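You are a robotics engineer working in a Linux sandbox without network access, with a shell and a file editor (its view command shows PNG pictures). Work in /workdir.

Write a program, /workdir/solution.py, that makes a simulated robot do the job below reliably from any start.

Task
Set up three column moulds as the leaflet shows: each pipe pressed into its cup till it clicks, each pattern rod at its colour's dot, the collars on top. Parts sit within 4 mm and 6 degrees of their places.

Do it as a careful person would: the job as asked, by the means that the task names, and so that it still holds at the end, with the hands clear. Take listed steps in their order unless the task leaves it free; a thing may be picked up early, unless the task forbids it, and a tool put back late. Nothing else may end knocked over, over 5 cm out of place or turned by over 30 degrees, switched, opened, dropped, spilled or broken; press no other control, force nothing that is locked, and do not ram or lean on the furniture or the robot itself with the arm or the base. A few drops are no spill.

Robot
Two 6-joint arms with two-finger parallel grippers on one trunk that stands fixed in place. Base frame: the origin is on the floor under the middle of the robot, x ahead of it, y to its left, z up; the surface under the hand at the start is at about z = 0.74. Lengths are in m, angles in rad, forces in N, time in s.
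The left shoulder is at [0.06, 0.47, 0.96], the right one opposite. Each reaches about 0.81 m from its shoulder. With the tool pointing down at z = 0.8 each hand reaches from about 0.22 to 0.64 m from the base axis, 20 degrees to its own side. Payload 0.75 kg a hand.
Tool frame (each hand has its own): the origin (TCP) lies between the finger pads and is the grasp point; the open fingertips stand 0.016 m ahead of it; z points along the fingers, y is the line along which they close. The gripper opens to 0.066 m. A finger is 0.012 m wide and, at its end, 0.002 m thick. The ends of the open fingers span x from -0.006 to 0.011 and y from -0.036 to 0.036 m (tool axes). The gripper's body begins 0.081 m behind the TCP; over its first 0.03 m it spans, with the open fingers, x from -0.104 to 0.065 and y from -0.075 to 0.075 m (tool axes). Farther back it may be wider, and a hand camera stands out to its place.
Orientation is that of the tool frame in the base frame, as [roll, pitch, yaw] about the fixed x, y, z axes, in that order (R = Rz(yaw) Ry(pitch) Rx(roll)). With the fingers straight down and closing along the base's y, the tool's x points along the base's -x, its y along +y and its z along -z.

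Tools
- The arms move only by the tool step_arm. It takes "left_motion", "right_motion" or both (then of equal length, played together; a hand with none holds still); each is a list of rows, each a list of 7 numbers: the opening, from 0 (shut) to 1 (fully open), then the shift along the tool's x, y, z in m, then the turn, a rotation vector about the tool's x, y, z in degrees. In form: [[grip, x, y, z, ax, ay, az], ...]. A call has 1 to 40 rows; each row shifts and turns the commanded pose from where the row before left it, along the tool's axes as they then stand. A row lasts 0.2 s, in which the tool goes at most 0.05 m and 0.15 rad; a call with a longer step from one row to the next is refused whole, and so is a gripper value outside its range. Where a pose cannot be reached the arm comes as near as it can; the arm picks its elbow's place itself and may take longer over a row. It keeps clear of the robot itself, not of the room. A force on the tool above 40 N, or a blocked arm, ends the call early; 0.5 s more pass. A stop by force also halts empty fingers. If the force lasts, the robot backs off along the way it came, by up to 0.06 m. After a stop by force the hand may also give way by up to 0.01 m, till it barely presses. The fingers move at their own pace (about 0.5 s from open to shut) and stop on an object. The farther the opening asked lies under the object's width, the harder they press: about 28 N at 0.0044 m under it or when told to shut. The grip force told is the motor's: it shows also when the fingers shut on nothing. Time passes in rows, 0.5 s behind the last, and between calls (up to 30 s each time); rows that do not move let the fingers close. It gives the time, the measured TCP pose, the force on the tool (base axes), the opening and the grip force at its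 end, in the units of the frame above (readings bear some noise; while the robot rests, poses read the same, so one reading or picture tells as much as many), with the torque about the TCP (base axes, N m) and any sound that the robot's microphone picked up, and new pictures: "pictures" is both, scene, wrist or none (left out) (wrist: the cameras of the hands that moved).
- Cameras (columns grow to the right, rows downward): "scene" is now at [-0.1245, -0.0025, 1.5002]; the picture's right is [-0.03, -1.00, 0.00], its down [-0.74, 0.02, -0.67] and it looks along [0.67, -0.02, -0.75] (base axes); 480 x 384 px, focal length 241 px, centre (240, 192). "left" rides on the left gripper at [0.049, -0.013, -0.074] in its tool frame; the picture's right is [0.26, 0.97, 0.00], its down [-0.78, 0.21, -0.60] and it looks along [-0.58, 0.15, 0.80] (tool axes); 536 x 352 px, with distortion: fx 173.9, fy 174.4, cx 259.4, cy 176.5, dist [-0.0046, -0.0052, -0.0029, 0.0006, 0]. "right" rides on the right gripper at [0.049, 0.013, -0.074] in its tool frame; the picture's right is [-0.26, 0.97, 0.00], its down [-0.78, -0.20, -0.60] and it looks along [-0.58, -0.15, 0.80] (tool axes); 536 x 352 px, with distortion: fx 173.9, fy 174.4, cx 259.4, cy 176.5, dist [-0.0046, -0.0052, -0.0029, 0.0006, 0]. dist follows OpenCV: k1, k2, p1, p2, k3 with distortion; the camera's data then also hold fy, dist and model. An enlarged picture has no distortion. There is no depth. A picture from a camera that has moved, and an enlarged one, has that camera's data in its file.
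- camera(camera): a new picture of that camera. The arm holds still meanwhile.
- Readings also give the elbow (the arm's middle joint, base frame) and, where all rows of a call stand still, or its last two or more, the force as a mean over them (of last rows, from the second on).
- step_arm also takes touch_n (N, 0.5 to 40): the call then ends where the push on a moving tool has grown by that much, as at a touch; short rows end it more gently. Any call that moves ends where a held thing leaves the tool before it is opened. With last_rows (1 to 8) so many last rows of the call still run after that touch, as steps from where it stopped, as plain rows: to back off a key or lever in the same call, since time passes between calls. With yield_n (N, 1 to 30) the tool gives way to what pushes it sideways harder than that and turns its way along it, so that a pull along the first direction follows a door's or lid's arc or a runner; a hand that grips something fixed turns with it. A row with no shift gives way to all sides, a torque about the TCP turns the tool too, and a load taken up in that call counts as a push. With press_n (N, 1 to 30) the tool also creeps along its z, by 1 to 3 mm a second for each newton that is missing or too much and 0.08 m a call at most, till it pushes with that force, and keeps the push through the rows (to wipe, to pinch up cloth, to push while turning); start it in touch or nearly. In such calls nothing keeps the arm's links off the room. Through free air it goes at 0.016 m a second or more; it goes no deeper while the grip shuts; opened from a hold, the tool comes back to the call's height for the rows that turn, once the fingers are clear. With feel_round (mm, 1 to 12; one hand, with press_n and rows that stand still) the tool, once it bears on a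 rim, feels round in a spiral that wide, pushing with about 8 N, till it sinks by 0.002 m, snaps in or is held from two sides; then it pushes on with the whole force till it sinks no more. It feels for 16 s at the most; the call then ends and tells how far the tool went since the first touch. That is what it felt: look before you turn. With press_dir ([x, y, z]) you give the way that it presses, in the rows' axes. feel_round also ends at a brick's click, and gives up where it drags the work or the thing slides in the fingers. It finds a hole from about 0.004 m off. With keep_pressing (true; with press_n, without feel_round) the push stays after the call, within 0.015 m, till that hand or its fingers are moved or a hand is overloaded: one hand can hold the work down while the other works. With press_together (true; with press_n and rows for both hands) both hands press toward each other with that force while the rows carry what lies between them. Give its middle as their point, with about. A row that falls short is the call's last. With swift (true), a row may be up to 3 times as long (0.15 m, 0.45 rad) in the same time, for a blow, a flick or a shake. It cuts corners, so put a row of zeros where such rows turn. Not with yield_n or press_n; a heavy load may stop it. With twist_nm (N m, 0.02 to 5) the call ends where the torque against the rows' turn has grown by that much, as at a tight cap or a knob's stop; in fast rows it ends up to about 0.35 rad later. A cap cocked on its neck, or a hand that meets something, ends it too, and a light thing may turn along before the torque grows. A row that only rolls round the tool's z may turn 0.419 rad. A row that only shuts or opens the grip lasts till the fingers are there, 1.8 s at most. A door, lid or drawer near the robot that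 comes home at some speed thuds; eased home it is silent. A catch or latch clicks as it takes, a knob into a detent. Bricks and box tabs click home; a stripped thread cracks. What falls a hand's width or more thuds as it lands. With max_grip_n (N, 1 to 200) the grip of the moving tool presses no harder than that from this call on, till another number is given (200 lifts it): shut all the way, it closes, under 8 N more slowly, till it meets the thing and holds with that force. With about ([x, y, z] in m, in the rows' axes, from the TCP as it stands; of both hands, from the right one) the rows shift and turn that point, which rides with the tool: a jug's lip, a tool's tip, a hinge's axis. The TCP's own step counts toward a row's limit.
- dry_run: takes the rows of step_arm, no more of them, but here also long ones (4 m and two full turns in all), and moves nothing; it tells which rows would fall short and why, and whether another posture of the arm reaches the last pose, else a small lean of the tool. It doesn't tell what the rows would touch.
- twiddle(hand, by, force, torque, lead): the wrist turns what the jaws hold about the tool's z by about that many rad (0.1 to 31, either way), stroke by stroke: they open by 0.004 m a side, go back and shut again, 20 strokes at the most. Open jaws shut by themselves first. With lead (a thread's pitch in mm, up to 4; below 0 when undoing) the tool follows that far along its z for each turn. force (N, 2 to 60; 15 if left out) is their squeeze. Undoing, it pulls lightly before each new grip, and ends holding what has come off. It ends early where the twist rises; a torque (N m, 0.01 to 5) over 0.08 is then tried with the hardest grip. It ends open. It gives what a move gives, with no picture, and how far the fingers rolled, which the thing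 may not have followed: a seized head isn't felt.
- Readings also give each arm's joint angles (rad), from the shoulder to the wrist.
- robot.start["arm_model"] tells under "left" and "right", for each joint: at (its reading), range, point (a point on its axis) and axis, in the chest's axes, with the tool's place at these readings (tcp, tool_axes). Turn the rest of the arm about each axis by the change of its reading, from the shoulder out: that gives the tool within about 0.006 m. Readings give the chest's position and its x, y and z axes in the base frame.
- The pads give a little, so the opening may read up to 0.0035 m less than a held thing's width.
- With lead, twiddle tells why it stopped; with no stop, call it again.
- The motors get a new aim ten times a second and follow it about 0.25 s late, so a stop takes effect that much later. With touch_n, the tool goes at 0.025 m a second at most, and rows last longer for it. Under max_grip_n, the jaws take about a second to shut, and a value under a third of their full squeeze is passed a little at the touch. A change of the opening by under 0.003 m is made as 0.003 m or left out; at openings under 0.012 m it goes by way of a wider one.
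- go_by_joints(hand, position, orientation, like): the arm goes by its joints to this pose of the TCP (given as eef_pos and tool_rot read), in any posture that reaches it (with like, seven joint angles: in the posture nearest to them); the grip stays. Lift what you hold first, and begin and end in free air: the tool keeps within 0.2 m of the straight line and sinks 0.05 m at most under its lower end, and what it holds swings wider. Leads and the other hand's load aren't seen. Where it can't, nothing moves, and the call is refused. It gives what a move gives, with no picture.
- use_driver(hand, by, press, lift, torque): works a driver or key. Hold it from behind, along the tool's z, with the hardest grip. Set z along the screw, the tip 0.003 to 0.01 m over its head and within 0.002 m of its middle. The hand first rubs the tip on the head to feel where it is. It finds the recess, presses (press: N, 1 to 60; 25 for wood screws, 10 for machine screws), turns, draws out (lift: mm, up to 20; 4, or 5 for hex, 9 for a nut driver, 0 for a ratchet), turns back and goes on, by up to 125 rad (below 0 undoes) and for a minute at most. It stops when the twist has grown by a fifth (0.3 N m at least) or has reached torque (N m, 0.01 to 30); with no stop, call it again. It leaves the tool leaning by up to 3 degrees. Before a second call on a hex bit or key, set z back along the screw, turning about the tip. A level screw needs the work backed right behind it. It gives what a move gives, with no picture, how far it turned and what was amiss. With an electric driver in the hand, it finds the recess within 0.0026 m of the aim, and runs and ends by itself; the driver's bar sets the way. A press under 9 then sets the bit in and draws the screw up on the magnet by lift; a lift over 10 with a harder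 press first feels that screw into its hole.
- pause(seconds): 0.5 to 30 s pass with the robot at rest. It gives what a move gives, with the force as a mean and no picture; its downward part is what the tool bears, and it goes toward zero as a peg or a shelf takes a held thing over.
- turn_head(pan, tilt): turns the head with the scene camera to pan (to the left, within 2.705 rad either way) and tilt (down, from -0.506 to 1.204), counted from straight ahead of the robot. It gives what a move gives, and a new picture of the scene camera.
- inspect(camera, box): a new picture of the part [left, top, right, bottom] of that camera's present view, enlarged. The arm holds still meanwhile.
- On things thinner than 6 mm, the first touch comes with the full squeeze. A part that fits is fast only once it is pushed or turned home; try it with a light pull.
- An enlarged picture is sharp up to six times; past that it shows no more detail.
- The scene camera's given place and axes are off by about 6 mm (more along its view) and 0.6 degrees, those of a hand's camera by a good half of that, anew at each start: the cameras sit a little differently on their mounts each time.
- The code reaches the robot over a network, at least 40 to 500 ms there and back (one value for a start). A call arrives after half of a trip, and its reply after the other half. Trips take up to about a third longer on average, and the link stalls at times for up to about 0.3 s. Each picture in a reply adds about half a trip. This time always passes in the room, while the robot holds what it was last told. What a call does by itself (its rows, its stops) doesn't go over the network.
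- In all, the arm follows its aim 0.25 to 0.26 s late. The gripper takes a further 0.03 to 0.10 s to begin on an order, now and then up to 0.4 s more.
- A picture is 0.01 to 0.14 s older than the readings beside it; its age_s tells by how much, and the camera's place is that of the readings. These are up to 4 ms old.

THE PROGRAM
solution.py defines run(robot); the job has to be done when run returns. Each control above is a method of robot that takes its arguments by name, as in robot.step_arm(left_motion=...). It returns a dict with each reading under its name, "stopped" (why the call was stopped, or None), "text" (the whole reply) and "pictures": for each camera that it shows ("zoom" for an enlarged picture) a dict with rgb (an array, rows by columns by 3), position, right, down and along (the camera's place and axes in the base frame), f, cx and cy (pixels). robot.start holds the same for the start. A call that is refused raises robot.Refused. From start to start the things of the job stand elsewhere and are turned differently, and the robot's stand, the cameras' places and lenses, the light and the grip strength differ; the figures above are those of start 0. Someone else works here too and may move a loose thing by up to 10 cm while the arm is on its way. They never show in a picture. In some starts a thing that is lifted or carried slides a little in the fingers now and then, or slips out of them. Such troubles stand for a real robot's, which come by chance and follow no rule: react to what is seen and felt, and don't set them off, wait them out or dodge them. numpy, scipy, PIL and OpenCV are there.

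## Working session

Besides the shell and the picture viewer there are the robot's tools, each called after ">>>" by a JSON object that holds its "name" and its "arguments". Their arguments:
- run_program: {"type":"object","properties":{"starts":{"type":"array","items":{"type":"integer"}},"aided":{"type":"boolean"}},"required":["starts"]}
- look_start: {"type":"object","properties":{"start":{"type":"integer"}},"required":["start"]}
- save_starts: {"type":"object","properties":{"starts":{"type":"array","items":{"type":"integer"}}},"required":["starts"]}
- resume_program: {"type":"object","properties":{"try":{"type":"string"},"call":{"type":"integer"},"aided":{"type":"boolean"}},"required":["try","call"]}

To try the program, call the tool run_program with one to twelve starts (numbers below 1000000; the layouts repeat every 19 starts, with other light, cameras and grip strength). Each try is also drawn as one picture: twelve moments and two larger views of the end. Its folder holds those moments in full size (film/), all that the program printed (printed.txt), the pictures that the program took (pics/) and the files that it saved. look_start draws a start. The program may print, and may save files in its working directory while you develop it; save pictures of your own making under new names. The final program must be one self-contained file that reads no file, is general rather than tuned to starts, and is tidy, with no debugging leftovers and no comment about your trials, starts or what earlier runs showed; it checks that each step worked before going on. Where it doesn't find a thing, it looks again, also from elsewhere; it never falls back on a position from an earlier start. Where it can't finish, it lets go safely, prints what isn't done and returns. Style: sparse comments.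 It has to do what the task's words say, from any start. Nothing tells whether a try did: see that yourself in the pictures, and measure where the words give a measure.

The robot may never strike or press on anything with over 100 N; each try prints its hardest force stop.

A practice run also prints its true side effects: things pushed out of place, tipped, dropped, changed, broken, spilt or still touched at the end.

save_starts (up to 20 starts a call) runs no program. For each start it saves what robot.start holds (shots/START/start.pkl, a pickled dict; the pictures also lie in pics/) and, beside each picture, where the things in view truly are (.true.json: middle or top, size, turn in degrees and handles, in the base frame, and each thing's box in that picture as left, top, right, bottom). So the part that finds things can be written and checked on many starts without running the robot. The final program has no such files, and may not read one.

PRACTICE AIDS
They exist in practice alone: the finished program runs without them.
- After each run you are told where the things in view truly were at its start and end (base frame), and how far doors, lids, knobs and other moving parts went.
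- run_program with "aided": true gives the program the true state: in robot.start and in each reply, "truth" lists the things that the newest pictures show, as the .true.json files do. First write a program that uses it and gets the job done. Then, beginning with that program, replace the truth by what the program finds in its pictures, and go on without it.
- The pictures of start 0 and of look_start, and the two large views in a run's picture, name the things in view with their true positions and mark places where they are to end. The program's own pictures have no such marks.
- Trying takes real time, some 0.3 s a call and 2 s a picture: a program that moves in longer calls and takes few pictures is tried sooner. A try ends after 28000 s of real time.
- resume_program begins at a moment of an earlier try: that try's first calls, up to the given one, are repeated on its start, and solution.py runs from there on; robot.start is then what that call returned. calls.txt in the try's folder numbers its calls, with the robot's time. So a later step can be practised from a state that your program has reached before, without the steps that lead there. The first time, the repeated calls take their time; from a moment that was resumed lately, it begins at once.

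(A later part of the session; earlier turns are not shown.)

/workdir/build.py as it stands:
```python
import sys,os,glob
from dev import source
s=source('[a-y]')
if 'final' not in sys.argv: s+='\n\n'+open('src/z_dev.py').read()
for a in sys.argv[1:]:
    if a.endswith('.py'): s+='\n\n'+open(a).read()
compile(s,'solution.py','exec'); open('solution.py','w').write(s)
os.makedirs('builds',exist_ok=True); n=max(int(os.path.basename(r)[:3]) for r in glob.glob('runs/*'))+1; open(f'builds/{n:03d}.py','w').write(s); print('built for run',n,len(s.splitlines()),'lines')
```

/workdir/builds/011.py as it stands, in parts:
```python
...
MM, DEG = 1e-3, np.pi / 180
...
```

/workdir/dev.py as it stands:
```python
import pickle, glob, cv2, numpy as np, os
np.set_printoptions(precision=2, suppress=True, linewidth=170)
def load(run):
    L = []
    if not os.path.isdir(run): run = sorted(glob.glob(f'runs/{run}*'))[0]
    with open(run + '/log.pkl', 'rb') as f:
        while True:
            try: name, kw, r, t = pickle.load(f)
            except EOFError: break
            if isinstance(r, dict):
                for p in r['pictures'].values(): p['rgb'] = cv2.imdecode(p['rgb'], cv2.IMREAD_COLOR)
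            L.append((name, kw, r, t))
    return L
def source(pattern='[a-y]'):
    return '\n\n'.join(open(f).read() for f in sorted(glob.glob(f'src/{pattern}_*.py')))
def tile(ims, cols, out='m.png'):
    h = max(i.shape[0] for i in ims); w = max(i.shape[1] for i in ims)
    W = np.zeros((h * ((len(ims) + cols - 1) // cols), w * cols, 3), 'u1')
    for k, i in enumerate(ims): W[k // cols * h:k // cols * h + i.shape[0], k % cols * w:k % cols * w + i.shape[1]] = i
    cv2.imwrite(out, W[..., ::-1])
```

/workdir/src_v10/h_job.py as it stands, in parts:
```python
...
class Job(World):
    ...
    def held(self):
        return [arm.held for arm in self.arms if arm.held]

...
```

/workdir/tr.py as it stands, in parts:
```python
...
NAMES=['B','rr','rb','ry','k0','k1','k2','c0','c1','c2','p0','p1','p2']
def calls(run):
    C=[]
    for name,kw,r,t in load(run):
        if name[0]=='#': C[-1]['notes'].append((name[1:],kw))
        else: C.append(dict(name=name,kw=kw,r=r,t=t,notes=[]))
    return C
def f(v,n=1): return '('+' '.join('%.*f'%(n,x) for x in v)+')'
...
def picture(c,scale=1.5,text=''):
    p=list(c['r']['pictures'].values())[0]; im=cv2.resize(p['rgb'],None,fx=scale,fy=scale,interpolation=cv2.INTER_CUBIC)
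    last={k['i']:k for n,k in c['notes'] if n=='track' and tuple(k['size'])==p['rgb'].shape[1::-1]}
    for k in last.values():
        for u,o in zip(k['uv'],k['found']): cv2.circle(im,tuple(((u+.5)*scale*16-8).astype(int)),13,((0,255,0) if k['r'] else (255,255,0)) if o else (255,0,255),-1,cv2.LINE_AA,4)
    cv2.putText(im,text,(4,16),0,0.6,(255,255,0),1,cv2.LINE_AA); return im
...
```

>>> {"name": "run_program", "arguments": {"starts": [0,1,2,4], "aided": true}}

```text
start 0: the program ran to its end; ended at 612 s after 474 calls; force stops 0; side effects: none; picture: runs/011_start0/film.png
truly, at the start (base frame, m): end cup middle [0.401, -0.005, 0.751], turned -88.0 degrees; red pattern rod middle [0.57, -0.35, 0.81], turned 99.0 degrees; pouring collar middle [0.294, -0.36, 0.754], turned -47.0 degrees; end cup middle [0.474, 0.147, 0.751], turned 0.0 degrees; blue pattern rod middle [0.758, -0.365, 0.81], turned 6.0 degrees; pouring collar middle [0.418, -0.355, 0.754], turned 41.0 degrees; end cup middle [0.596, 0.113, 0.751], turned 149.0 degrees; yellow pattern rod middle [0.434, -0.25, 0.81], turned -38.0 degrees; pouring collar middle [0.688, -0.448, 0.754], turned 174.0 degrees; mould pipe middle [0.326, 0.107, 0.765], turned -124.0 degrees; mould pipe middle [0.567, 0.22, 0.765], turned 117.0 degrees; mould pipe middle [0.686, 0.191, 0.765], turned 166.0 degrees; letter t middle [0.562, 0.324, 0.759], turned -90.0 degrees; letter r middle [0.562, 0.366, 0.759], turned -90.0 degrees; brass letter holder middle [0.453, 0.45, 0.76], turned -90.0 degrees; letter e middle [0.606, 0.324, 0.759], turned -90.0 degrees
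truly, at the end (base frame, m): end cup middle [0.518, -0.031, 0.763], turned -81.0 degrees; red pattern rod middle [0.518, -0.03, 0.827], turned 97.0 degrees; pouring collar middle [0.518, -0.207, 0.861], turned -167.0 degrees; end cup middle [0.519, -0.207, 0.763], turned -61.0 degrees; blue pattern rod middle [0.52, -0.12, 0.827], turned 64.0 degrees; pouring collar middle [0.519, -0.12, 0.861], turned -9.0 degrees; end cup middle [0.519, -0.12, 0.763], turned 113.0 degrees; yellow pattern rod middle [0.52, -0.206, 0.827], turned -39.0 degrees; pouring collar middle [0.518, -0.031, 0.861], turned 130.0 degrees; mould pipe middle [0.519, -0.12, 0.807], turned 17.0 degrees; mould pipe middle [0.518, -0.031, 0.807], turned 168.0 degrees; mould pipe middle [0.519, -0.207, 0.807], turned 52.0 degrees; honey lip balm middle [0.372, -0.6, 0.776], turned -90.0 degrees; rose lip balm middle [0.372, -0.554, 0.776], turned -90.0 degrees; mint lip balm middle [0.372, -0.646, 0.776], turned -40.0 degrees; mint lip balm middle [0.418, -0.6, 0.776], turned -90.0 degrees
setback: a pipe is not where it was

start 1: the program ran to its end; ended at 633 s after 458 calls; force stops 0; side effects: none; picture: runs/011_start1/film.png
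truly, at the start (base frame, m): end cup middle [0.323, 0.077, 0.751], turned -49.0 degrees; red pattern rod middle [0.619, -0.062, 0.81], turned -68.0 degrees; pouring collar middle [0.332, -0.283, 0.754], turned -129.0 degrees; end cup middle [0.483, 0.207, 0.751], turned -110.0 degrees; blue pattern rod middle [0.601, -0.198, 0.81], turned -39.0 degrees; pouring collar middle [0.572, -0.291, 0.754], turned -72.0 degrees; end cup middle [0.599, 0.161, 0.751], turned 177.0 degrees; yellow pattern rod middle [0.399, -0.187, 0.81], turned -58.0 degrees; pouring collar middle [0.741, -0.283, 0.754], turned -8.0 degrees; mould pipe middle [0.297, 0.253, 0.765], turned -156.0 degrees; mould pipe middle [0.446, 0.325, 0.765], turned -23.0 degrees; mould pipe middle [0.619, 0.328, 0.765], turned 80.0 degrees; letter t middle [0.562, 0.424, 0.759], turned -90.0 degrees; letter r middle [0.562, 0.466, 0.759], turned -90.0 degrees; letter e middle [0.606, 0.424, 0.759], turned -90.0 degrees; brass letter holder middle [0.453, 0.55, 0.76], turned -90.0 degrees
truly, at the end (base frame, m): end cup middle [0.519, -0.02, 0.763], turned -67.0 degrees; red pattern rod middle [0.519, 0.069, 0.827], turned -103.0 degrees; pouring collar middle [0.518, 0.069, 0.861], turned -92.0 degrees; end cup middle [0.518, 0.069, 0.763], turned -125.0 degrees; blue pattern rod middle [0.52, -0.02, 0.827], turned -17.0 degrees; pouring collar middle [0.518, -0.02, 0.861], turned -36.0 degrees; end cup middle [0.519, -0.108, 0.763], turned 108.0 degrees; yellow pattern rod middle [0.519, -0.108, 0.827], turned -46.0 degrees; pouring collar middle [0.519, -0.107, 0.861], turned 53.0 degrees; mould pipe middle [0.519, -0.02, 0.807], turned 96.0 degrees; mould pipe middle [0.518, 0.069, 0.807],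 turned 74.0 degrees; mould pipe middle [0.519, -0.108, 0.807], turned 21.0 degrees; mint lip balm middle [0.372, -0.546, 0.776], turned -40.0 degrees; honey lip balm middle [0.372, -0.5, 0.776], turned -90.0 degrees; rose lip balm middle [0.418, -0.546, 0.776], turned -40.0 degrees; rose lip balm middle [0.372, -0.454, 0.776], turned -90.0 degrees
setback: a collar is not where it was

start 2: the program ran to its end; ended at 651 s after 487 calls; force stops 0; side effects: none; picture: runs/011_start2/film.png
truly, at the start (base frame, m): end cup middle [0.394, 0.005, 0.751], turned 88.0 degrees; red pattern rod middle [0.395, -0.215, 0.81], turned 166.0 degrees; pouring collar middle [0.415, -0.41, 0.754], turned -118.0 degrees; end cup middle [0.452, 0.086, 0.751], turned -97.0 degrees; blue pattern rod middle [0.564, -0.276, 0.81], turned -98.0 degrees; pouring collar middle [0.55, -0.414, 0.754], turned 125.0 degrees; end cup middle [0.608, 0.051, 0.751], turned -117.0 degrees; yellow pattern rod middle [0.299, -0.225, 0.81], turned -180.0 degrees; pouring collar middle [0.727, -0.374, 0.754], turned 139.0 degrees; mould pipe middle [0.322, 0.17, 0.765], turned -10.0 degrees; mould pipe middle [0.43, 0.21, 0.765], turned -109.0 degrees; mould pipe middle [0.637, 0.203, 0.765], turned 132.0 degrees; column leaflet middle [0.775, -0.088, 0.873], turned -90.0 degrees; letter t middle [0.562, 0.324, 0.759], turned -90.0 degrees; letter r middle [0.562, 0.366, 0.759], turned -90.0 degrees; letter e middle [0.606, 0.324, 0.759], turned -90.0 degrees
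truly, at the end (base frame, m): end cup middle [0.517, -0.032, 0.763], turned 98.0 degrees; red pattern rod middle [0.517, -0.031, 0.827], turned 127.0 degrees; pouring collar middle [0.517, -0.208, 0.861], turned -78.0 degrees; end cup middle [0.517, -0.12, 0.763], turned -75.0 degrees; blue pattern rod middle [0.517, -0.119, 0.827], turned -83.0 degrees; pouring collar middle [0.517, -0.12, 0.861], turned 170.0 degrees; end cup middle [0.517, -0.208, 0.763], turned -63.0 degrees; yellow pattern rod middle [0.518, -0.207, 0.827], turned 165.0 degrees; pouring collar middle [0.517, -0.032, 0.861], turned 153.0 degrees; mould pipe middle [0.517, -0.032, 0.807], turned 177.0 degrees; mould pipe middle [0.517, -0.12, 0.807], turned -147.0 degrees; mould pipe middle [0.517, -0.208, 0.807], turned 65.0 degrees; honey lip balm middle [0.372, -0.6, 0.776], turned -90.0 degrees; rose lip balm middle [0.372, -0.554, 0.776], turned -90.0 degrees; mint lip balm middle [0.372, -0.646, 0.776], turned -40.0 degrees; mint lip balm middle [0.418, -0.6, 0.776], turned -90.0 degrees
setback: the left arm was stopped: stopped in row 18 (left hand): the held thing left the tool; the commanded pose is now the measured one
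setback: the left arm was stopped: stopped in row 12 (left hand): the held thing left the tool; the commanded pose is now the measured one

start 4: the program ran to its end; ended at 683 s after 501 calls; force stops 0; side effects: none; picture: runs/011_start4/film.png
truly, at the start (base frame, m): end cup middle [0.299, 0.076, 0.751], turned -65.0 degrees; red pattern rod middle [0.56, -0.197, 0.81], turned 0.0 degrees; pouring collar middle [0.361, -0.291, 0.754], turned -72.0 degrees; end cup middle [0.539, 0.173, 0.751], turned 124.0 degrees; blue pattern rod middle [0.634, -0.076, 0.81], turned 128.0 degrees; pouring collar middle [0.487, -0.257, 0.754], turned -104.0 degrees; end cup middle [0.685, 0.201, 0.751], turned -58.0 degrees; yellow pattern rod middle [0.433, -0.123, 0.81], turned -75.0 degrees; pouring collar middle [0.602, -0.272, 0.754], turned 25.0 degrees; mould pipe middle [0.428, 0.256, 0.765], turned -46.0 degrees; mould pipe middle [0.552, 0.258, 0.79], turned -91.0 degrees; mould pipe middle [0.58, 0.348, 0.765], turned -112.0 degrees; letter t middle [0.562, 0.424, 0.759], turned -90.0 degrees; letter r middle [0.562, 0.466, 0.759], turned -90.0 degrees; letter e middle [0.606, 0.424, 0.759], turned -90.0 degrees; letter e middle [0.606, 0.466, 0.759], turned -90.0 degrees
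truly, at the end (base frame, m): end cup middle [0.518, -0.02, 0.763], turned -146.0 degrees; red pattern rod middle [0.519, 0.068, 0.827], turned 40.0 degrees; pouring collar middle [0.518, -0.108, 0.861], turned 27.0 degrees; end cup middle [0.518, 0.068, 0.763], turned 35.0 degrees; blue pattern rod middle [0.517, -0.02, 0.827], turned 122.0 degrees; pouring collar middle [0.517, 0.068, 0.861], turned -51.0 degrees; end cup middle [0.519, -0.108, 0.763], turned -57.0 degrees; yellow pattern rod middle [0.519, -0.108, 0.827], turned -81.0 degrees; pouring collar middle [0.517, -0.02, 0.861], turned 61.0 degrees; mould pipe middle [0.518, 0.068, 0.807], turned 78.0 degrees; mould pipe middle [0.518, -0.02, 0.807], turned -151.0 degrees; mould pipe middle [0.519, -0.108, 0.807], turned 3.0 degrees; mint lip balm middle [0.372, -0.546, 0.776], turned -40.0 degrees; honey lip balm middle [0.372, -0.5, 0.776], turned -90.0 degrees; rose lip balm middle [0.418, -0.546, 0.776], turned -40.0 degrees; mint lip balm middle [0.418, -0.5, 0.776], turned -90.0 degrees
setback: the right arm was stopped: stopped in row 8 (right hand): the held thing left the tool; the commanded pose is now the measured one
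setback: the right arm was stopped: stopped in row 18 (right hand): the held thing left the tool; the commanded pose is now the measured one
```

```bash
cd /workdir; export OMP_NUM_THREADS=1; cat > rep.py <<'E'
"""rep.py RUN... : compact report"""
from tr import *
KEY={'c':'end cup','p':'mould pipe','k':'pouring collar','r':'pattern rod'}
def truth(c):
    r=c['r']; T=r.get('truth') if isinstance(r,dict) else None
    return (T['things'] if isinstance(T,dict) else T) or []
runs=[r for a in sys.argv[1:] if a[0]!='-' for r in sorted(glob.glob(f'runs/{a}*'))]
for run in runs:
    C=calls(run); print('==',run[5:],len(C)); line=''; cur=None; P=''; held=None; E=[]
    for n,c in enumerate(C):
        r=c['r']
        for m,k in c['notes']:
            if m=='track' and k['held'] is not None: held=k
            if m=='press': h='left' if 'left_motion' in c['kw'] else 'right'; P+='%d%s '%(k['force'],'! |' if k['heard'] else '')
        if isinstance(r,str): print(n,'REFUSED',r[:100]); continue
        if r.get('heard') and r['heard']!='snap': print(n,'heard',r['heard'])
        F=[k for m,k in c['notes'] if m=='follow']
        if r.get('stopped'):
            nm=NAMES[held['i']] if held else '-'; s='%d STOP %s %s %s'%(n,r['stopped'][8:60],nm,'>'.join(F[0]['stack'][-3:]) if F else '')
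            h='left' if 'left_motion' in c['kw'] else 'right'; p=np.array(r[h+'_eef_pos']); s+=' tcp'+f(p,3)
            seen=[t for d in C[n+1:n+12] for t in truth(d) if held and KEY[nm[0]] in t['name']]
            if seen: t=min(seen,key=lambda t:norm(np.array(t['centre'][:2])-p[:2])); s+=' -> %s tilt %s'%(t['centre'],t.get('tilt'))
            print(s)
        if F and 'fit' in F[0]['stack'] and 'release' not in F[0]['stack'] and n+2<len(C):
            T=[k for m,k in C[n+1]['notes']+C[n+2]['notes'] if m=='track']; H=[k for k in T if k['held'] is not None]
            if not H: continue
            i=H[-1]['i']; rel=inv(T[-1]['board'])@T[-1]['all'][i]; p=rel[:3,3]/MM; p[0]-=8; p[1]=(p[1]+44)%88-44
            if i!=cur: line+='\n %d %s:'%(n,NAMES[i]); cur=i
            line+=' %s%.1f@%.0f'%({'bring':'B','line_up':'g','lower':'D'}[F[0]['stack'][-2]],norm(p[:2]),p[2])+('' if all(k['r'] for k in H) else '!' if any(k['r'] is False for k in H) else '?')
    print('press',P,'picks',sum(1 for c in C if c['name']=='step_arm' and any(m=='follow' and k['stack'][-2:]==['pick','travel'] for m,k in c['notes'])))
    if '-e' in sys.argv: print(line)
E
python3 rep.py 011; python3 rep.py 011_start0 011_start4 -e | grep -v "STOP\|press"
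```

```text
== 011_start0 475
press 12 16! | 12 16! | 12 16! |  picks 17
== 011_start1 459
press 12 16! | 12 16! | 12 16! |  picks 16
== 011_start2 488
212 STOP in row 18 (left hand): the held thing left the tool; p2  tcp(0.493 0.049 0.902) -> [0.518, -0.032, 0.807] tilt 0
232 heard thud, thud
232 STOP in row 12 (left hand): the held thing left the tool; p2  tcp(0.618 0.135 1.013) -> [0.654, 0.227, 0.765] tilt 90
press 12 16! | 12 16! | 12 16! |  picks 17
== 011_start4 502
444 STOP in row 8 (right hand): the held thing left the tool; k2  tcp(0.363 -0.286 0.918) -> [0.343, -0.292, 0.754] tilt 0
464 heard thud
464 STOP in row 18 (right hand): the held thing left the tool k2  tcp(0.439 -0.194 0.986) -> [0.413, -0.23, 0.754] tilt 0
press 12 16! | 12 16! | 12 16! |  picks 18
== 011_start0 475

 26 c2: B5.9@32 g1.9@24? D0.6@11?
 71 c0: B4.5@39 g2.9@23 g0.8@28 D0.7@11
 123 c1: B1.6@38 g1.9@23 D0.5@11?
 149 p0: B2.3@46 g1.6@37 D0.7@25 D1.0@17?
 211 p1: B4.4@54 g1.0@40 D1.0@23 D2.1@16
 263 p2: B3.8@54 g0.8@40 D1.8@22 D1.5@16
 293 rr: B4.0@145 g3.4@119 g2.5@121 D1.4@107 D0.4@63 D0.4@20 D1.2@17
 336 rb: B5.6@136 g2.9@123 D1.6@105 D2.1@63 D2.4@22 D3.8@16
 368 ry: B0.6@142 g2.0@120 D1.3@106? D2.3@64? D0.1@22? D4.3@17?
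 400 k2: B7.4@169 g2.4@161 g2.2@122 D1.1@107
 426 k1: B1.4@188 g2.3@156 g2.2@158 g1.7@120 D1.6@107
 457 k0: B4.1@175 g1.6@162 g2.4@123 D1.2@107
== 011_start4 502
464 heard thud

 26 c0: B1.2@37 g0.5@25? D1.0@11
 52 c1: B1.7@38 g2.3@22 g0.8@26 D0.6@11?
 101 c2: B2.6@37 g1.2@24? g1.7@25? D0.6@11
 128 p2: B1.6@49 g1.3@37 D1.5@24 D1.9@17?
 156 p0: B5.0@51 g1.5@38 D1.3@23 D1.7@17
 219 p1: B2.4@52 g0.8@38 D0.4@23 D1.3@17
 249 rb: B3.1@136 g0.5@123 D1.0@103? D0.8@61? D0.3@18?
 299 rr: B2.9@144 g1.3@122 D1.5@107? D1.2@66? D1.7@20? D1.6@17?
 332 ry: B0.3@142 g0.8@119 D1.6@105? D2.4@64? D1.4@22? D4.2@16?
 364 k0: B3.4@179 g1.6@159 g0.0@121 D1.1@106
 411 k1: B2.4@176 g1.4@163 g0.6@157 g1.8@164 g1.5@121 D0.5@107
 484 k2: B3.3@181 g2.2@159 g0.8@122 D1.3@107
```

```bash
cd /workdir; export OMP_NUM_THREADS=1; python3 tr.py 011_start2 207 250 | cut -c1-200; python3 - <<'E'
from tr import *
C=calls('011_start2')
for n in (206,216,217,218,219,220,221,236,237,238,239,240):
    r=C[n]['r']; T=r.get('truth') or []; T=T['things'] if isinstance(T,dict) else T
    print(n,[(t['centre'],t['tilt']) for t in T if 'pipe' in t['name'] and abs(t['centre'][2]-.807)>.001])
E
```

```text
207 l rows5 op61.9 F(-4 3 2) reach>glide move(4.1 -4.3 -40.2) miss(1.0 0.3 -0.6)
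208    c  | 
209 l rows3 op48.5 F(1 -2 2)
210 l rows4 op48.5 F(4 -4 -2) pick>glide move(-0.0 0.0 25.0) miss(-0.7 0.7 -2.4)
211    c  | p2+ q0.95 s0.68 !1.5 (158.1 356.5 46.1) tilt(-42.2 -38.7) hold(69.4 -1.1 61.9)(-50.6 0.7)
212 l rows30 op0.0 F(-2 3 -1) STOP stopped in row 18 (left hand): the held thing left the tool;
213 go_by_joints
214 l rows3 op0.0 F(-2 3 0)
215 go_by_joints
216 l rows26 op0.0 F(2 1 1) hunt>park move(-229.9 563.4 141.8) miss(1.3 -0.8 -1.0)
222    i B+ | 
223 l rows19 op62.3 F(-4 2 1) pick>travel move(332.7 -475.0 -213.3) miss(-2.9 -1.6 -1.3)
224    c B+ | p2+ q0.99 s1.00 !1.1 (92.9 155.4 24.0) tilt(4.5 57.1)
225 l rows4 op62.3 F(-5 1 1) reach>glide move(9.6 2.6 -25.4) miss(0.8 0.9 -1.6)
226    c B? | p2+ q0.99 s1.00 !1.3 (93.0 155.4 23.9) tilt(4.5 57.1)
227 l rows5 op62.3 F(-5 1 2) reach>glide move(10.5 -1.0 -38.4) miss(0.1 0.1 -1.1)
228    c B? | p2+ q0.94 s0.75 !0.7 (92.9 155.4 24.0) tilt(4.5 57.1)
229 l rows3 op48.5 F(-4 2 2)
230 l rows4 op48.5 F(5 -2 -4) pick>glide move(-0.0 0.1 25.0) miss(-1.0 0.6 -2.4)
231    c B? | p2+ q0.99 s0.68 !0.7 (92.3 155.9 47.1) tilt(4.8 57.1) hold(70.3 0.6 62.5)(-50.4 -0.4)
232 l rows40 op0.0 F(-6 2 -2) STOP stopped in row 12 (left hand): the held thing left the tool; [heard: thud, thud]
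233 go_by_joints
234 l rows3 op0.0 F(3 -0 2)
235 go_by_joints
236 l rows19 op0.0 F(2 1 1) hunt>park move(-353.0 476.3 51.7) miss(0.9 -0.5 -1.1)
242    i B+ | 
243 l rows17 op62.1 F(-5 1 0) pick>travel move(368.9 -359.5 -212.7) miss(-1.6 -2.9 -1.4)
244    c  | p2+ q1.00 s1.00 !0.6 (121.9 299.7 24.1) tilt(17.8 54.5)
245 l rows4 op62.1 F(-4 1 0) reach>glide move(10.7 1.3 -25.1) miss(-0.2 -0.6 0.2)
246    c  | 
247 l rows5 op62.1 F(-5 2 1) reach>glide move(13.4 -4.4 -38.4) miss(-0.8 1.3 -1.3)
248    c  | 
249 l rows3 op49.0 F(-3 1 1)
250 l rows4 op49.0 F(0 0 -2) pick>glide move(-0.0 -0.0 25.0) miss(0.2 0.6 -1.7)
206 [([0.637, 0.203, 0.765], 90)]
216 [([0.614, 0.085, 0.765], 90)]
217 [([0.614, 0.085, 0.765], 90)]
218 [([0.614, 0.085, 0.765], 90)]
219 [([0.614, 0.085, 0.765], 90)]
220 [([0.614, 0.085, 0.765], 90)]
221 [([0.614, 0.085, 0.765], 90)]
236 [([0.654, 0.227, 0.765], 90)]
237 [([0.654, 0.227, 0.765], 90)]
238 [([0.654, 0.227, 0.765], 90)]
239 [([0.654, 0.227, 0.765], 90)]
240 [([0.654, 0.227, 0.765], 90)]
```

```bash
cd /workdir; export OMP_NUM_THREADS=1; python3 tr.py 011_start4 436 484 | cut -c1-170 | grep -v "c B\|c  |\|go_by"; python3 - <<'E'
from tr import *
A=calls('011_start2'); B=calls('011_start4')
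tile([picture(A[n],1.2,str(n)) for n in (211,244,246,248)]+[picture(B[n],1.2,str(n)) for n in (443,463)],3)
E
```

```text
437 r rows4 op66.0 F(1 -0 1) reach>glide move(0.7 -0.7 -27.0) miss(0.9 0.6 -0.0)
439 r rows4 op66.0 F(-0 -0 0) reach>glide move(-0.3 -0.9 -24.9) miss(-0.1 0.1 -0.8)
441 r rows3 op56.4 F(0 1 4)
442 r rows4 op56.4 F(-0 -0 -2) pick>glide move(-0.0 -0.1 24.9) miss(0.7 1.1 0.1)
444 r rows26 op0.0 F(-1 -0 -2) STOP stopped in row 8 (right hand): the held thing left the tool;
446 r rows3 op0.0 F(0 0 0)
448 r rows20 op0.0 F(2 -0 0) hunt>park move(-84.0 -304.6 130.9) miss(-0.8 0.3 -0.5)
454    i B+ | 
455 r rows16 op66.0 F(0 -0 1) pick>travel move(63.9 300.4 -229.1) miss(-0.3 1.4 0.1)
457 r rows4 op66.0 F(1 0 0) reach>glide move(-0.5 -1.6 -28.1) miss(0.8 0.4 -1.1)
459 r rows3 op66.0 F(1 1 1) reach>glide move(-0.2 -0.8 -23.8) miss(0.2 0.1 -0.7)
461 r rows3 op56.1 F(1 2 5)
462 r rows4 op56.1 F(-1 1 -2) pick>glide move(-0.1 -0.1 24.8) miss(0.2 0.6 0.2)
464 r rows28 op0.0 F(0 -1 1) STOP stopped in row 18 (right hand): the held thing left the tool [heard: thud]
466 r rows3 op0.0 F(-1 -2 -1)
468 r rows15 op0.0 F(2 -0 1) hunt>park move(-158.7 -396.2 65.1) miss(-0.1 0.4 -0.4)
474    i B+ | 
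475 r rows14 op66.0 F(-2 -2 1) pick>travel move(134.6 362.4 -229.4) miss(-0.3 1.9 -1.2)
477 r rows4 op66.0 F(-1 1 1) reach>glide move(0.7 -2.6 -26.5) miss(-0.4 -0.6 -1.3)
479 r rows3 op66.0 F(0 1 1) reach>glide move(0.7 0.8 -23.6) miss(0.8 0.6 0.2)
481 r rows3 op56.6 F(2 -1 5)
482 r rows4 op56.6 F(-2 0 -2) pick>glide move(0.0 -0.0 24.9) miss(0.4 -0.1 0.5)
484 r rows21 op56.3 F(3 2 0) bring>travel move(105.1 123.7 153.0) miss(0.4 0.1 4.4)
```

View /workdir/m.png

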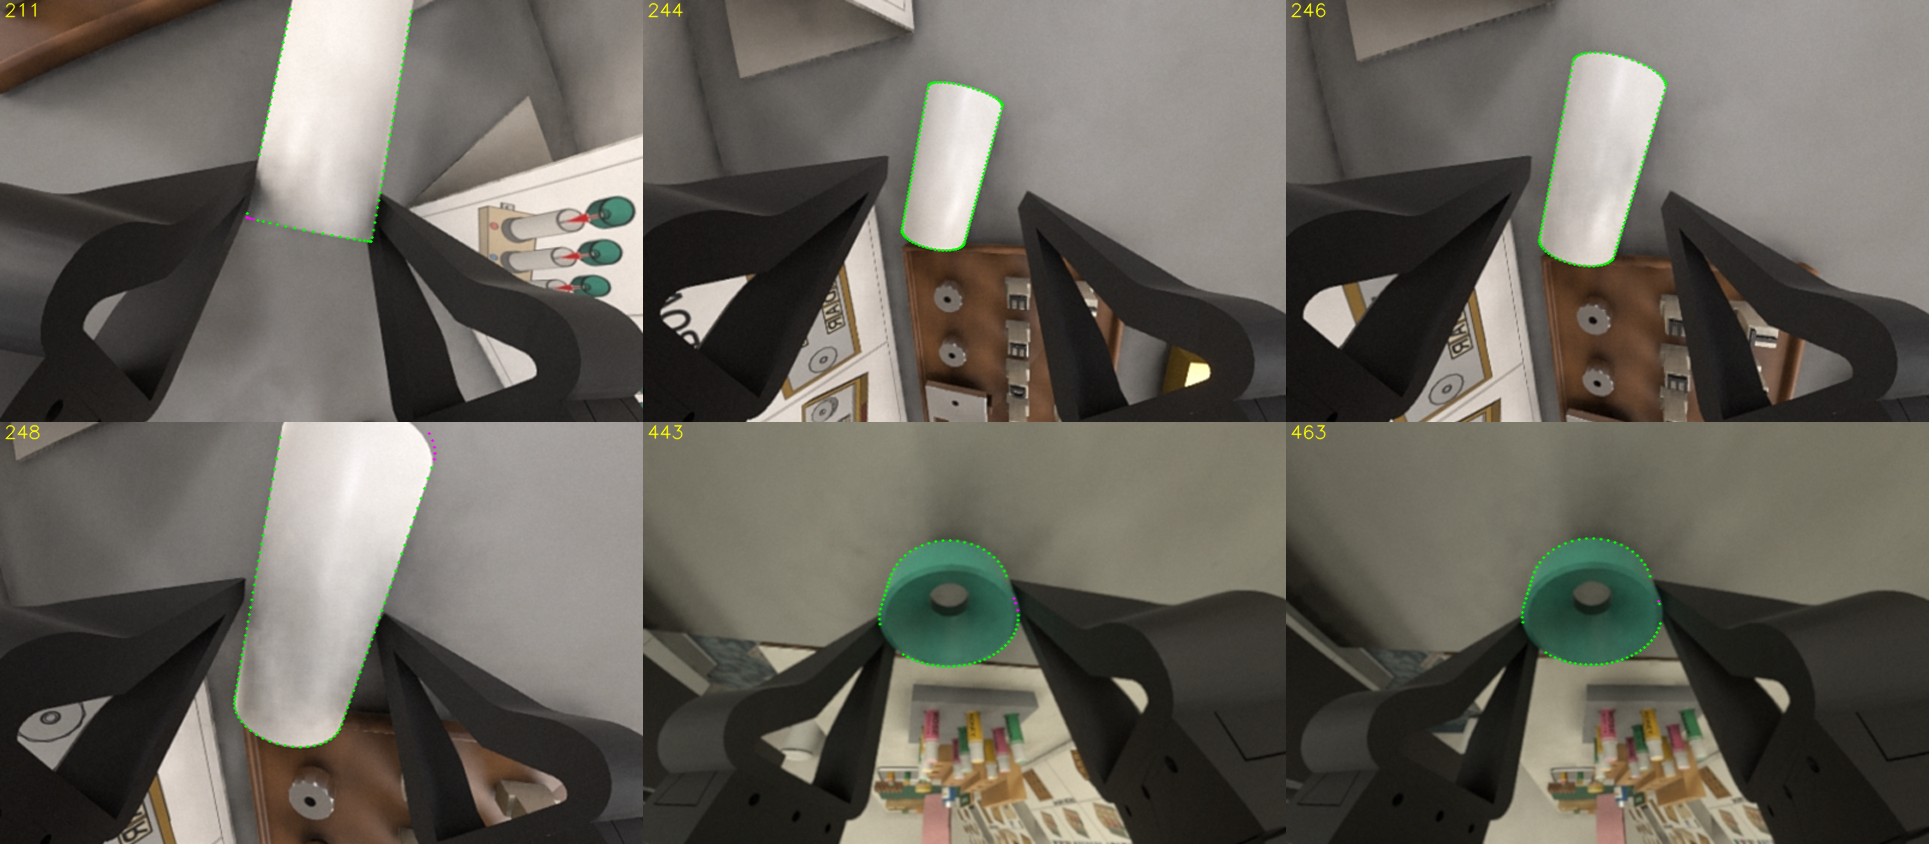

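```bash
cd /workdir
python3 build.py
```

```text
built for run 12 1423 lines
```

>>> {"name": "run_program", "arguments": {"starts": [5,7,8,9,10,11,12,13], "aided": true}}

```text
start 5: the program ran to its end; ended at 616 s after 428 calls; force stops 0; side effects: none; picture: runs/012_start5/film.png
truly, at the start (base frame, m): end cup middle [0.292, -0.107, 0.751], turned 146.0 degrees; red pattern rod middle [0.546, -0.41, 0.81], turned 18.0 degrees; pouring collar middle [0.294, -0.436, 0.754], turned -56.0 degrees; end cup middle [0.453, 0.054, 0.751], turned -167.0 degrees; blue pattern rod middle [0.617, -0.332, 0.81], turned 2.0 degrees; pouring collar middle [0.538, -0.497, 0.754], turned 3.0 degrees; end cup middle [0.56, -0.018, 0.751], turned -109.0 degrees; yellow pattern rod middle [0.382, -0.378, 0.81], turned 11.0 degrees; pouring collar middle [0.686, -0.457, 0.754], turned -103.0 degrees; mould pipe middle [0.368, 0.116, 0.765], turned -176.0 degrees; mould pipe middle [0.452, 0.167, 0.765], turned -170.0 degrees; mould pipe middle [0.65, 0.11, 0.765], turned 166.0 degrees; letter t middle [0.562, 0.224, 0.759], turned -90.0 degrees; brass letter holder middle [0.453, 0.35, 0.76], turned -90.0 degrees; letter r middle [0.562, 0.266, 0.759], turned -90.0 degrees; letter e middle [0.606, 0.224, 0.759], turned -90.0 degrees
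truly, at the end (base frame, m): end cup middle [0.518, -0.132, 0.763], turned 136.0 degrees; red pattern rod middle [0.517, -0.132, 0.827], turned 47.0 degrees; pouring collar middle [0.518, -0.307, 0.861], turned -174.0 degrees; end cup middle [0.518, -0.307, 0.763], turned 53.0 degrees; blue pattern rod middle [0.519, -0.22, 0.827], turned 18.0 degrees; pouring collar middle [0.518, -0.132, 0.861], turned 48.0 degrees; end cup middle [0.519, -0.219, 0.763], turned -79.0 degrees; yellow pattern rod middle [0.52, -0.307, 0.827], turned 16.0 degrees; pouring collar middle [0.518, -0.219, 0.861], turned -53.0 degrees; mould pipe middle [0.518, -0.132, 0.807], turned 135.0 degrees; mould pipe middle [0.519, -0.219, 0.807], turned 15.0 degrees; mould pipe middle [0.518, -0.307, 0.807], turned 43.0 degrees; rose lip balm middle [0.372, -0.654, 0.776], turned -90.0 degrees; honey lip balm middle [0.372, -0.7, 0.776], turned -90.0 degrees; honey lip balm middle [0.418, -0.654, 0.776], turned -40.0 degrees; mint lip balm middle [0.418, -0.7, 0.776], turned -90.0 degrees
setback: a collar is not where it was

start 7: the program ran to its end; ended at 609 s after 485 calls; force stops 0; side effects: none; picture: runs/012_start7/film.png
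truly, at the start (base frame, m): end cup middle [0.281, 0.0, 0.751], turned -75.0 degrees; red pattern rod middle [0.63, -0.253, 0.81], turned -77.0 degrees; pouring collar middle [0.46, -0.353, 0.754], turned -93.0 degrees; end cup middle [0.382, -0.106, 0.751], turned 65.0 degrees; blue pattern rod middle [0.598, -0.403, 0.81], turned 125.0 degrees; pouring collar middle [0.505, -0.457, 0.754], turned -75.0 degrees; end cup middle [0.606, 0.045, 0.751], turned -168.0 degrees; yellow pattern rod middle [0.349, -0.277, 0.81], turned -152.0 degrees; pouring collar middle [0.676, -0.433, 0.754], turned -91.0 degrees; mould pipe middle [0.433, 0.151, 0.79], turned -77.0 degrees; mould pipe middle [0.539, 0.159, 0.765], turned 57.0 degrees; mould pipe middle [0.665, 0.171, 0.765], turned 31.0 degrees; letter t middle [0.562, 0.274, 0.759], turned -90.0 degrees; letter r middle [0.562, 0.316, 0.759], turned -90.0 degrees; letter e middle [0.606, 0.274, 0.759], turned -90.0 degrees; brass letter holder middle [0.453, 0.4, 0.76], turned -90.0 degrees
truly, at the end (base frame, m): end cup middle [0.518, -0.17, 0.763], turned 174.0 degrees; pouring collar middle [0.518, -0.257, 0.861], turned -141.0 degrees; end cup middle [0.517, -0.082, 0.763], turned 49.0 degrees; blue pattern rod middle [0.518, -0.17, 0.827], turned 156.0 degrees; pouring collar middle [0.517, -0.17, 0.861], turned -9.0 degrees; end cup middle [0.518, -0.257, 0.763], turned 111.0 degrees; yellow pattern rod middle [0.519, -0.257, 0.827], turned -161.0 degrees; pouring collar middle [0.517, -0.082, 0.861], turned -45.0 degrees; mould pipe middle [0.517, -0.082, 0.807], turned -168.0 degrees; mould pipe middle [0.518, -0.257, 0.807], turned -2.0 degrees; mould pipe middle [0.518, -0.17, 0.807], turned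 173.0 degrees; rose lip balm middle [0.372, -0.604, 0.776], turned -90.0 degrees; honey lip balm middle [0.372, -0.65, 0.776], turned -90.0 degrees; mint lip balm middle [0.372, -0.696, 0.776], turned -40.0 degrees; honey lip balm middle [0.418, -0.604, 0.776], turned -40.0 degrees; mint lip balm middle [0.418, -0.65, 0.776], turned -90.0 degrees
setback: a rod is stuck

start 8: the program ran to its end; ended at 783 s after 481 calls; force stops 0; side effects: none; picture: runs/012_start8/film.png
truly, at the start (base frame, m): end cup middle [0.407, -0.05, 0.751], turned 100.0 degrees; red pattern rod middle [0.6, -0.33, 0.81], turned -158.0 degrees; pouring collar middle [0.462, -0.382, 0.754], turned 65.0 degrees; end cup middle [0.458, 0.163, 0.751], turned -176.0 degrees; blue pattern rod middle [0.67, -0.182, 0.81], turned -44.0 degrees; pouring collar middle [0.597, -0.43, 0.754], turned -4.0 degrees; end cup middle [0.634, 0.068, 0.751], turned 115.0 degrees; yellow pattern rod middle [0.409, -0.193, 0.81], turned -11.0 degrees; pouring collar middle [0.753, -0.385, 0.754], turned 45.0 degrees; mould pipe middle [0.347, 0.199, 0.765], turned -40.0 degrees; mould pipe middle [0.483, 0.273, 0.765], turned -100.0 degrees; mould pipe middle [0.7, 0.234, 0.765], turned 105.0 degrees; letter t middle [0.612, 0.324, 0.759], turned -90.0 degrees; letter r middle [0.612, 0.366, 0.759], turned -90.0 degrees; brass letter holder middle [0.503, 0.45, 0.76], turned -90.0 degrees; letter e middle [0.656, 0.324, 0.759], turned -90.0 degrees
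truly, at the end (base frame, m): end cup middle [0.567, -0.033, 0.763], turned 136.0 degrees; red pattern rod middle [0.566, -0.033, 0.827], turned -112.0 degrees; pouring collar middle [0.568, -0.119, 0.861], turned 171.0 degrees; end cup middle [0.568, -0.12, 0.763], turned 155.0 degrees; blue pattern rod middle [0.567, -0.119, 0.827], turned -38.0 degrees; pouring collar middle [0.567, -0.033, 0.861], turned 82.0 degrees; end cup middle [0.568, -0.207, 0.763], turned 57.0 degrees; yellow pattern rod middle [0.568, -0.206, 0.827], turned -21.0 degrees; pouring collar middle [0.569, -0.207, 0.861], turned 116.0 degrees; mould pipe middle [0.567, -0.033, 0.807], turned 112.0 degrees; mould pipe middle [0.568, -0.12, 0.807], turned 9.0 degrees; mould pipe middle [0.568, -0.207, 0.807], turned 67.0 degrees; honey lip balm middle [0.422, -0.6, 0.776], turned -90.0 degrees; mint lip balm middle [0.422, -0.646, 0.776], turned -40.0 degrees; mint lip balm middle [0.468, -0.6, 0.776], turned -90.0 degrees; rose lip balm middle [0.468, -0.646, 0.776], turned -40.0 degrees

start 9: the program ran to its end; ended at 669 s after 462 calls; force stops 0; side effects: none; picture: runs/012_start9/film.png
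truly, at the start (base frame, m): end cup middle [0.355, 0.105, 0.751], turned -138.0 degrees; red pattern rod middle [0.391, -0.109, 0.81], turned -5.0 degrees; pouring collar middle [0.384, -0.195, 0.754], turned -57.0 degrees; end cup middle [0.446, 0.204, 0.751], turned 55.0 degrees; blue pattern rod middle [0.639, -0.228, 0.81], turned 36.0 degrees; pouring collar middle [0.524, -0.326, 0.754], turned -152.0 degrees; end cup middle [0.557, 0.191, 0.751], turned 143.0 degrees; yellow pattern rod middle [0.432, -0.314, 0.81], turned -65.0 degrees; pouring collar middle [0.677, -0.319, 0.754], turned 109.0 degrees; mould pipe middle [0.307, 0.297, 0.765], turned -12.0 degrees; mould pipe middle [0.502, 0.319, 0.765], turned -25.0 degrees; mould pipe middle [0.631, 0.308, 0.765], turned 57.0 degrees; letter t middle [0.562, 0.424, 0.759], turned -90.0 degrees; brass letter holder middle [0.453, 0.55, 0.76], turned -90.0 degrees; letter r middle [0.562, 0.466, 0.759], turned -90.0 degrees; letter r middle [0.562, 0.508, 0.759], turned -90.0 degrees
truly, at the end (base frame, m): end cup middle [0.518, -0.02, 0.763], turned -156.0 degrees; red pattern rod middle [0.519, 0.066, 0.827], turned 17.0 degrees; pouring collar middle [0.518, 0.067, 0.861], turned -45.0 degrees; end cup middle [0.518, -0.108, 0.763], turned 14.0 degrees; blue pattern rod middle [0.518, -0.019, 0.827], turned 105.0 degrees; pouring collar middle [0.518, -0.108, 0.861], turned -132.0 degrees; end cup middle [0.518, 0.067, 0.763], turned 134.0 degrees; yellow pattern rod middle [0.518, -0.108, 0.827], turned -22.0 degrees; pouring collar middle [0.518, -0.021, 0.861], turned 135.0 degrees; mould pipe middle [0.518, 0.067, 0.807], turned 82.0 degrees; mould pipe middle [0.518, -0.02, 0.807], turned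 172.0 degrees; mould pipe middle [0.518, -0.108, 0.807], turned -172.0 degrees; mint lip balm middle [0.372, -0.546, 0.776], turned -40.0 degrees; honey lip balm middle [0.372, -0.5, 0.776], turned -90.0 degrees; rose lip balm middle [0.418, -0.546, 0.776], turned -40.0 degrees; mint lip balm middle [0.418, -0.5, 0.776], turned -90.0 degrees
setback: the right arm was stopped: stopped in row 5 (right hand): the held thing left the tool; the commanded pose is now the measured one

start 10: the program ran to its end; ended at 468 s after 398 calls; force stops 0; side effects: none; picture: runs/012_start10/film.png
truly, at the start (base frame, m): end cup middle [0.376, -0.253, 0.751], turned 132.0 degrees; red pattern rod middle [0.52, -0.552, 0.81], turned -114.0 degrees; pouring collar middle [0.322, -0.601, 0.754], turned -77.0 degrees; end cup middle [0.479, -0.105, 0.751], turned -97.0 degrees; blue pattern rod middle [0.583, -0.418, 0.81], turned 53.0 degrees; pouring collar middle [0.617, -0.509, 0.754], turned 165.0 degrees; end cup middle [0.616, -0.16, 0.751], turned 161.0 degrees; yellow pattern rod middle [0.434, -0.508, 0.81], turned -168.0 degrees; pouring collar middle [0.621, -0.6, 0.754], turned -28.0 degrees; mould pipe middle [0.37, 0.041, 0.765], turned 169.0 degrees; mould pipe middle [0.495, 0.002, 0.765], turned 143.0 degrees; mould pipe middle [0.613, -0.005, 0.765], turned 29.0 degrees; letter t middle [0.562, 0.124, 0.759], turned -90.0 degrees; brass letter holder middle [0.453, 0.25, 0.76], turned -90.0 degrees; letter r middle [0.562, 0.166, 0.759], turned -90.0 degrees; letter r middle [0.562, 0.208, 0.759], turned -90.0 degrees
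truly, at the end (base frame, m): end cup middle [0.518, -0.32, 0.763], turned 140.0 degrees; pouring collar middle [0.517, -0.407, 0.861], turned -10.0 degrees; end cup middle [0.519, -0.231, 0.763], turned -115.0 degrees; blue pattern rod middle [0.518, -0.32, 0.827], turned 67.0 degrees; pouring collar middle [0.517, -0.321, 0.861], turned -144.0 degrees; end cup middle [0.517, -0.408, 0.763], turned 67.0 degrees; yellow pattern rod middle [0.517, -0.409, 0.827], turned -154.0 degrees; pouring collar middle [0.518, -0.231, 0.861], turned 42.0 degrees; mould pipe middle [0.519, -0.231, 0.807], turned 126.0 degrees; mould pipe middle [0.518, -0.32, 0.807], turned -111.0 degrees; mould pipe middle [0.517, -0.408, 0.807], turned 34.0 degrees; rose lip balm middle [0.372, -0.754, 0.776], turned -90.0 degrees; honey lip balm middle [0.418, -0.754, 0.776], turned -40.0 degrees; honey lip balm middle [0.372, -0.8, 0.776], turned -90.0 degrees; mint lip balm middle [0.464, -0.754, 0.776], turned 10.0 degrees; mint lip balm middle [0.418, -0.8, 0.776], turned -90.0 degrees

start 11: the program ran to its end; ended at 953 s after 560 calls; force stops 0; side effects: none; picture: runs/012_start11/film.png
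truly, at the start (base frame, m): end cup middle [0.424, 0.016, 0.751], turned 25.0 degrees; red pattern rod middle [0.582, -0.457, 0.81], turned -42.0 degrees; pouring collar middle [0.34, -0.459, 0.754], turned 96.0 degrees; end cup middle [0.585, 0.036, 0.751], turned -84.0 degrees; blue pattern rod middle [0.625, -0.286, 0.81], turned 140.0 degrees; pouring collar middle [0.422, -0.459, 0.754], turned -81.0 degrees; end cup middle [0.599, -0.059, 0.751], turned 177.0 degrees; yellow pattern rod middle [0.462, -0.37, 0.81], turned 135.0 degrees; pouring collar middle [0.764, -0.453, 0.754], turned 94.0 degrees; mould pipe middle [0.352, 0.142, 0.765], turned -65.0 degrees; mould pipe middle [0.51, 0.155, 0.79], turned -101.0 degrees; mould pipe middle [0.589, 0.149, 0.765], turned -40.0 degrees; letter t middle [0.562, 0.274, 0.759], turned -90.0 degrees; brass letter holder middle [0.453, 0.4, 0.76], turned -90.0 degrees; letter r middle [0.562, 0.316, 0.759], turned -90.0 degrees; letter e middle [0.606, 0.274, 0.759], turned -90.0 degrees
truly, at the end (base frame, m): end cup middle [0.518, -0.082, 0.763], turned -2.0 degrees; red pattern rod middle [0.516, -0.083, 0.827], turned -3.0 degrees; pouring collar middle [0.518, -0.17, 0.861], turned 136.0 degrees; end cup middle [0.519, -0.258, 0.763], turned -86.0 degrees; blue pattern rod middle [0.519, -0.168, 0.827], turned 160.0 degrees; pouring collar middle [0.517, -0.083, 0.861], turned -160.0 degrees; end cup middle [0.518, -0.169, 0.763], turned -129.0 degrees; yellow pattern rod middle [0.52, -0.258, 0.827], turned 150.0 degrees; pouring collar middle [0.519, -0.257, 0.861], turned 159.0 degrees; mould pipe middle [0.518, -0.169, 0.807], turned 180.0 degrees; mould pipe middle [0.518, -0.082, 0.807],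 turned -160.0 degrees; mould pipe middle [0.519, -0.258, 0.807], turned 137.0 degrees; rose lip balm middle [0.372, -0.604, 0.776], turned -90.0 degrees; honey lip balm middle [0.372, -0.65, 0.776], turned -90.0 degrees; mint lip balm middle [0.372, -0.696, 0.776], turned -40.0 degrees; honey lip balm middle [0.418, -0.604, 0.776], turned -40.0 degrees
setback: a rod is stuck
setback: a rod is stuck

start 12: the program ran to its end; ended at 739 s after 469 calls; force stops 0; side effects: none; picture: runs/012_start12/film.png
truly, at the start (base frame, m): end cup middle [0.314, -0.097, 0.751], turned -42.0 degrees; red pattern rod middle [0.635, -0.324, 0.81], turned -106.0 degrees; pouring collar middle [0.381, -0.421, 0.754], turned 51.0 degrees; end cup middle [0.419, -0.083, 0.751], turned 145.0 degrees; blue pattern rod middle [0.696, -0.397, 0.81], turned 115.0 degrees; pouring collar middle [0.488, -0.462, 0.754], turned -63.0 degrees; end cup middle [0.57, 0.01, 0.751], turned 97.0 degrees; yellow pattern rod middle [0.47, -0.33, 0.81], turned -46.0 degrees; pouring collar middle [0.592, -0.499, 0.754], turned -57.0 degrees; mould pipe middle [0.428, 0.166, 0.765], turned -21.0 degrees; mould pipe middle [0.54, 0.107, 0.765], turned 119.0 degrees; mould pipe middle [0.666, 0.115, 0.765], turned 172.0 degrees; letter t middle [0.612, 0.224, 0.759], turned -90.0 degrees; brass letter holder middle [0.503, 0.35, 0.76], turned -90.0 degrees; letter r middle [0.612, 0.266, 0.759], turned -90.0 degrees; letter e middle [0.656, 0.224, 0.759], turned -90.0 degrees
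truly, at the end (base frame, m): end cup middle [0.568, -0.22, 0.763], turned -51.0 degrees; red pattern rod middle [0.57, -0.132, 0.827], turned -84.0 degrees; pouring collar middle [0.568, -0.308, 0.861], turned 99.0 degrees; end cup middle [0.569, -0.132, 0.763], turned 148.0 degrees; blue pattern rod middle [0.569, -0.221, 0.827], turned 136.0 degrees; pouring collar middle [0.568, -0.22, 0.861], turned 12.0 degrees; end cup middle [0.569, -0.307, 0.763], turned -2.0 degrees; yellow pattern rod middle [0.57, -0.308, 0.827], turned -51.0 degrees; pouring collar middle [0.569, -0.132, 0.861], turned -20.0 degrees; mould pipe middle [0.569, -0.132, 0.807], turned 29.0 degrees; mould pipe middle [0.568, -0.22, 0.807], turned 62.0 degrees; mould pipe middle [0.569, -0.307, 0.807], turned 54.0 degrees; rose lip balm middle [0.422, -0.654, 0.776], turned -90.0 degrees; honey lip balm middle [0.422, -0.7, 0.776], turned -90.0 degrees; honey lip balm middle [0.468, -0.654, 0.776], turned -40.0 degrees; mint lip balm middle [0.422, -0.746, 0.776], turned -40.0 degrees
setback: a cup is not where it was

start 13: the program ran to its end; ended at 508 s after 421 calls; force stops 0; side effects: none; picture: runs/012_start13/film.png
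truly, at the start (base frame, m): end cup middle [0.299, -0.018, 0.751], turned -151.0 degrees; red pattern rod middle [0.63, -0.463, 0.81], turned 155.0 degrees; pouring collar middle [0.284, -0.47, 0.754], turned 63.0 degrees; end cup middle [0.498, -0.01, 0.751], turned -75.0 degrees; blue pattern rod middle [0.618, -0.378, 0.81], turned 122.0 degrees; pouring collar middle [0.399, -0.519, 0.754], turned -139.0 degrees; end cup middle [0.621, -0.077, 0.751], turned -37.0 degrees; yellow pattern rod middle [0.371, -0.35, 0.81], turned -59.0 degrees; pouring collar middle [0.54, -0.556, 0.754], turned -137.0 degrees; mould pipe middle [0.408, 0.135, 0.765], turned -158.0 degrees; mould pipe middle [0.5, 0.103, 0.765], turned -172.0 degrees; mould pipe middle [0.631, 0.089, 0.765], turned 29.0 degrees; column leaflet middle [0.78, -0.279, 0.873], turned -90.0 degrees; brass letter holder middle [0.453, 0.35, 0.76], turned -90.0 degrees; letter t middle [0.562, 0.224, 0.759], turned -90.0 degrees; letter r middle [0.562, 0.266, 0.759], turned -90.0 degrees
truly, at the end (base frame, m): end cup middle [0.519, -0.132, 0.763], turned -180.0 degrees; red pattern rod middle [0.519, -0.131, 0.827], turned -173.0 degrees; pouring collar middle [0.517, -0.308, 0.861], turned -22.0 degrees; end cup middle [0.519, -0.22, 0.763], turned -54.0 degrees; blue pattern rod middle [0.52, -0.22, 0.827], turned 140.0 degrees; pouring collar middle [0.518, -0.22, 0.861], turned -89.0 degrees; end cup middle [0.517, -0.308, 0.763], turned -1.0 degrees; yellow pattern rod middle [0.517, -0.308, 0.827], turned -59.0 degrees; pouring collar middle [0.518, -0.132, 0.861], turned -152.0 degrees; mould pipe middle [0.519, -0.132, 0.807], turned -87.0 degrees; mould pipe middle [0.519, -0.22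, 0.807], turned 27.0 degrees; mould pipe middle [0.517, -0.308, 0.807], turned 31.0 degrees; rose lip balm middle [0.372, -0.654, 0.776], turned -90.0 degrees; honey lip balm middle [0.372, -0.7, 0.776], turned -90.0 degrees; honey lip balm middle [0.418, -0.654, 0.776], turned -40.0 degrees; mint lip balm middle [0.418, -0.7, 0.776], turned -90.0 degrees
```

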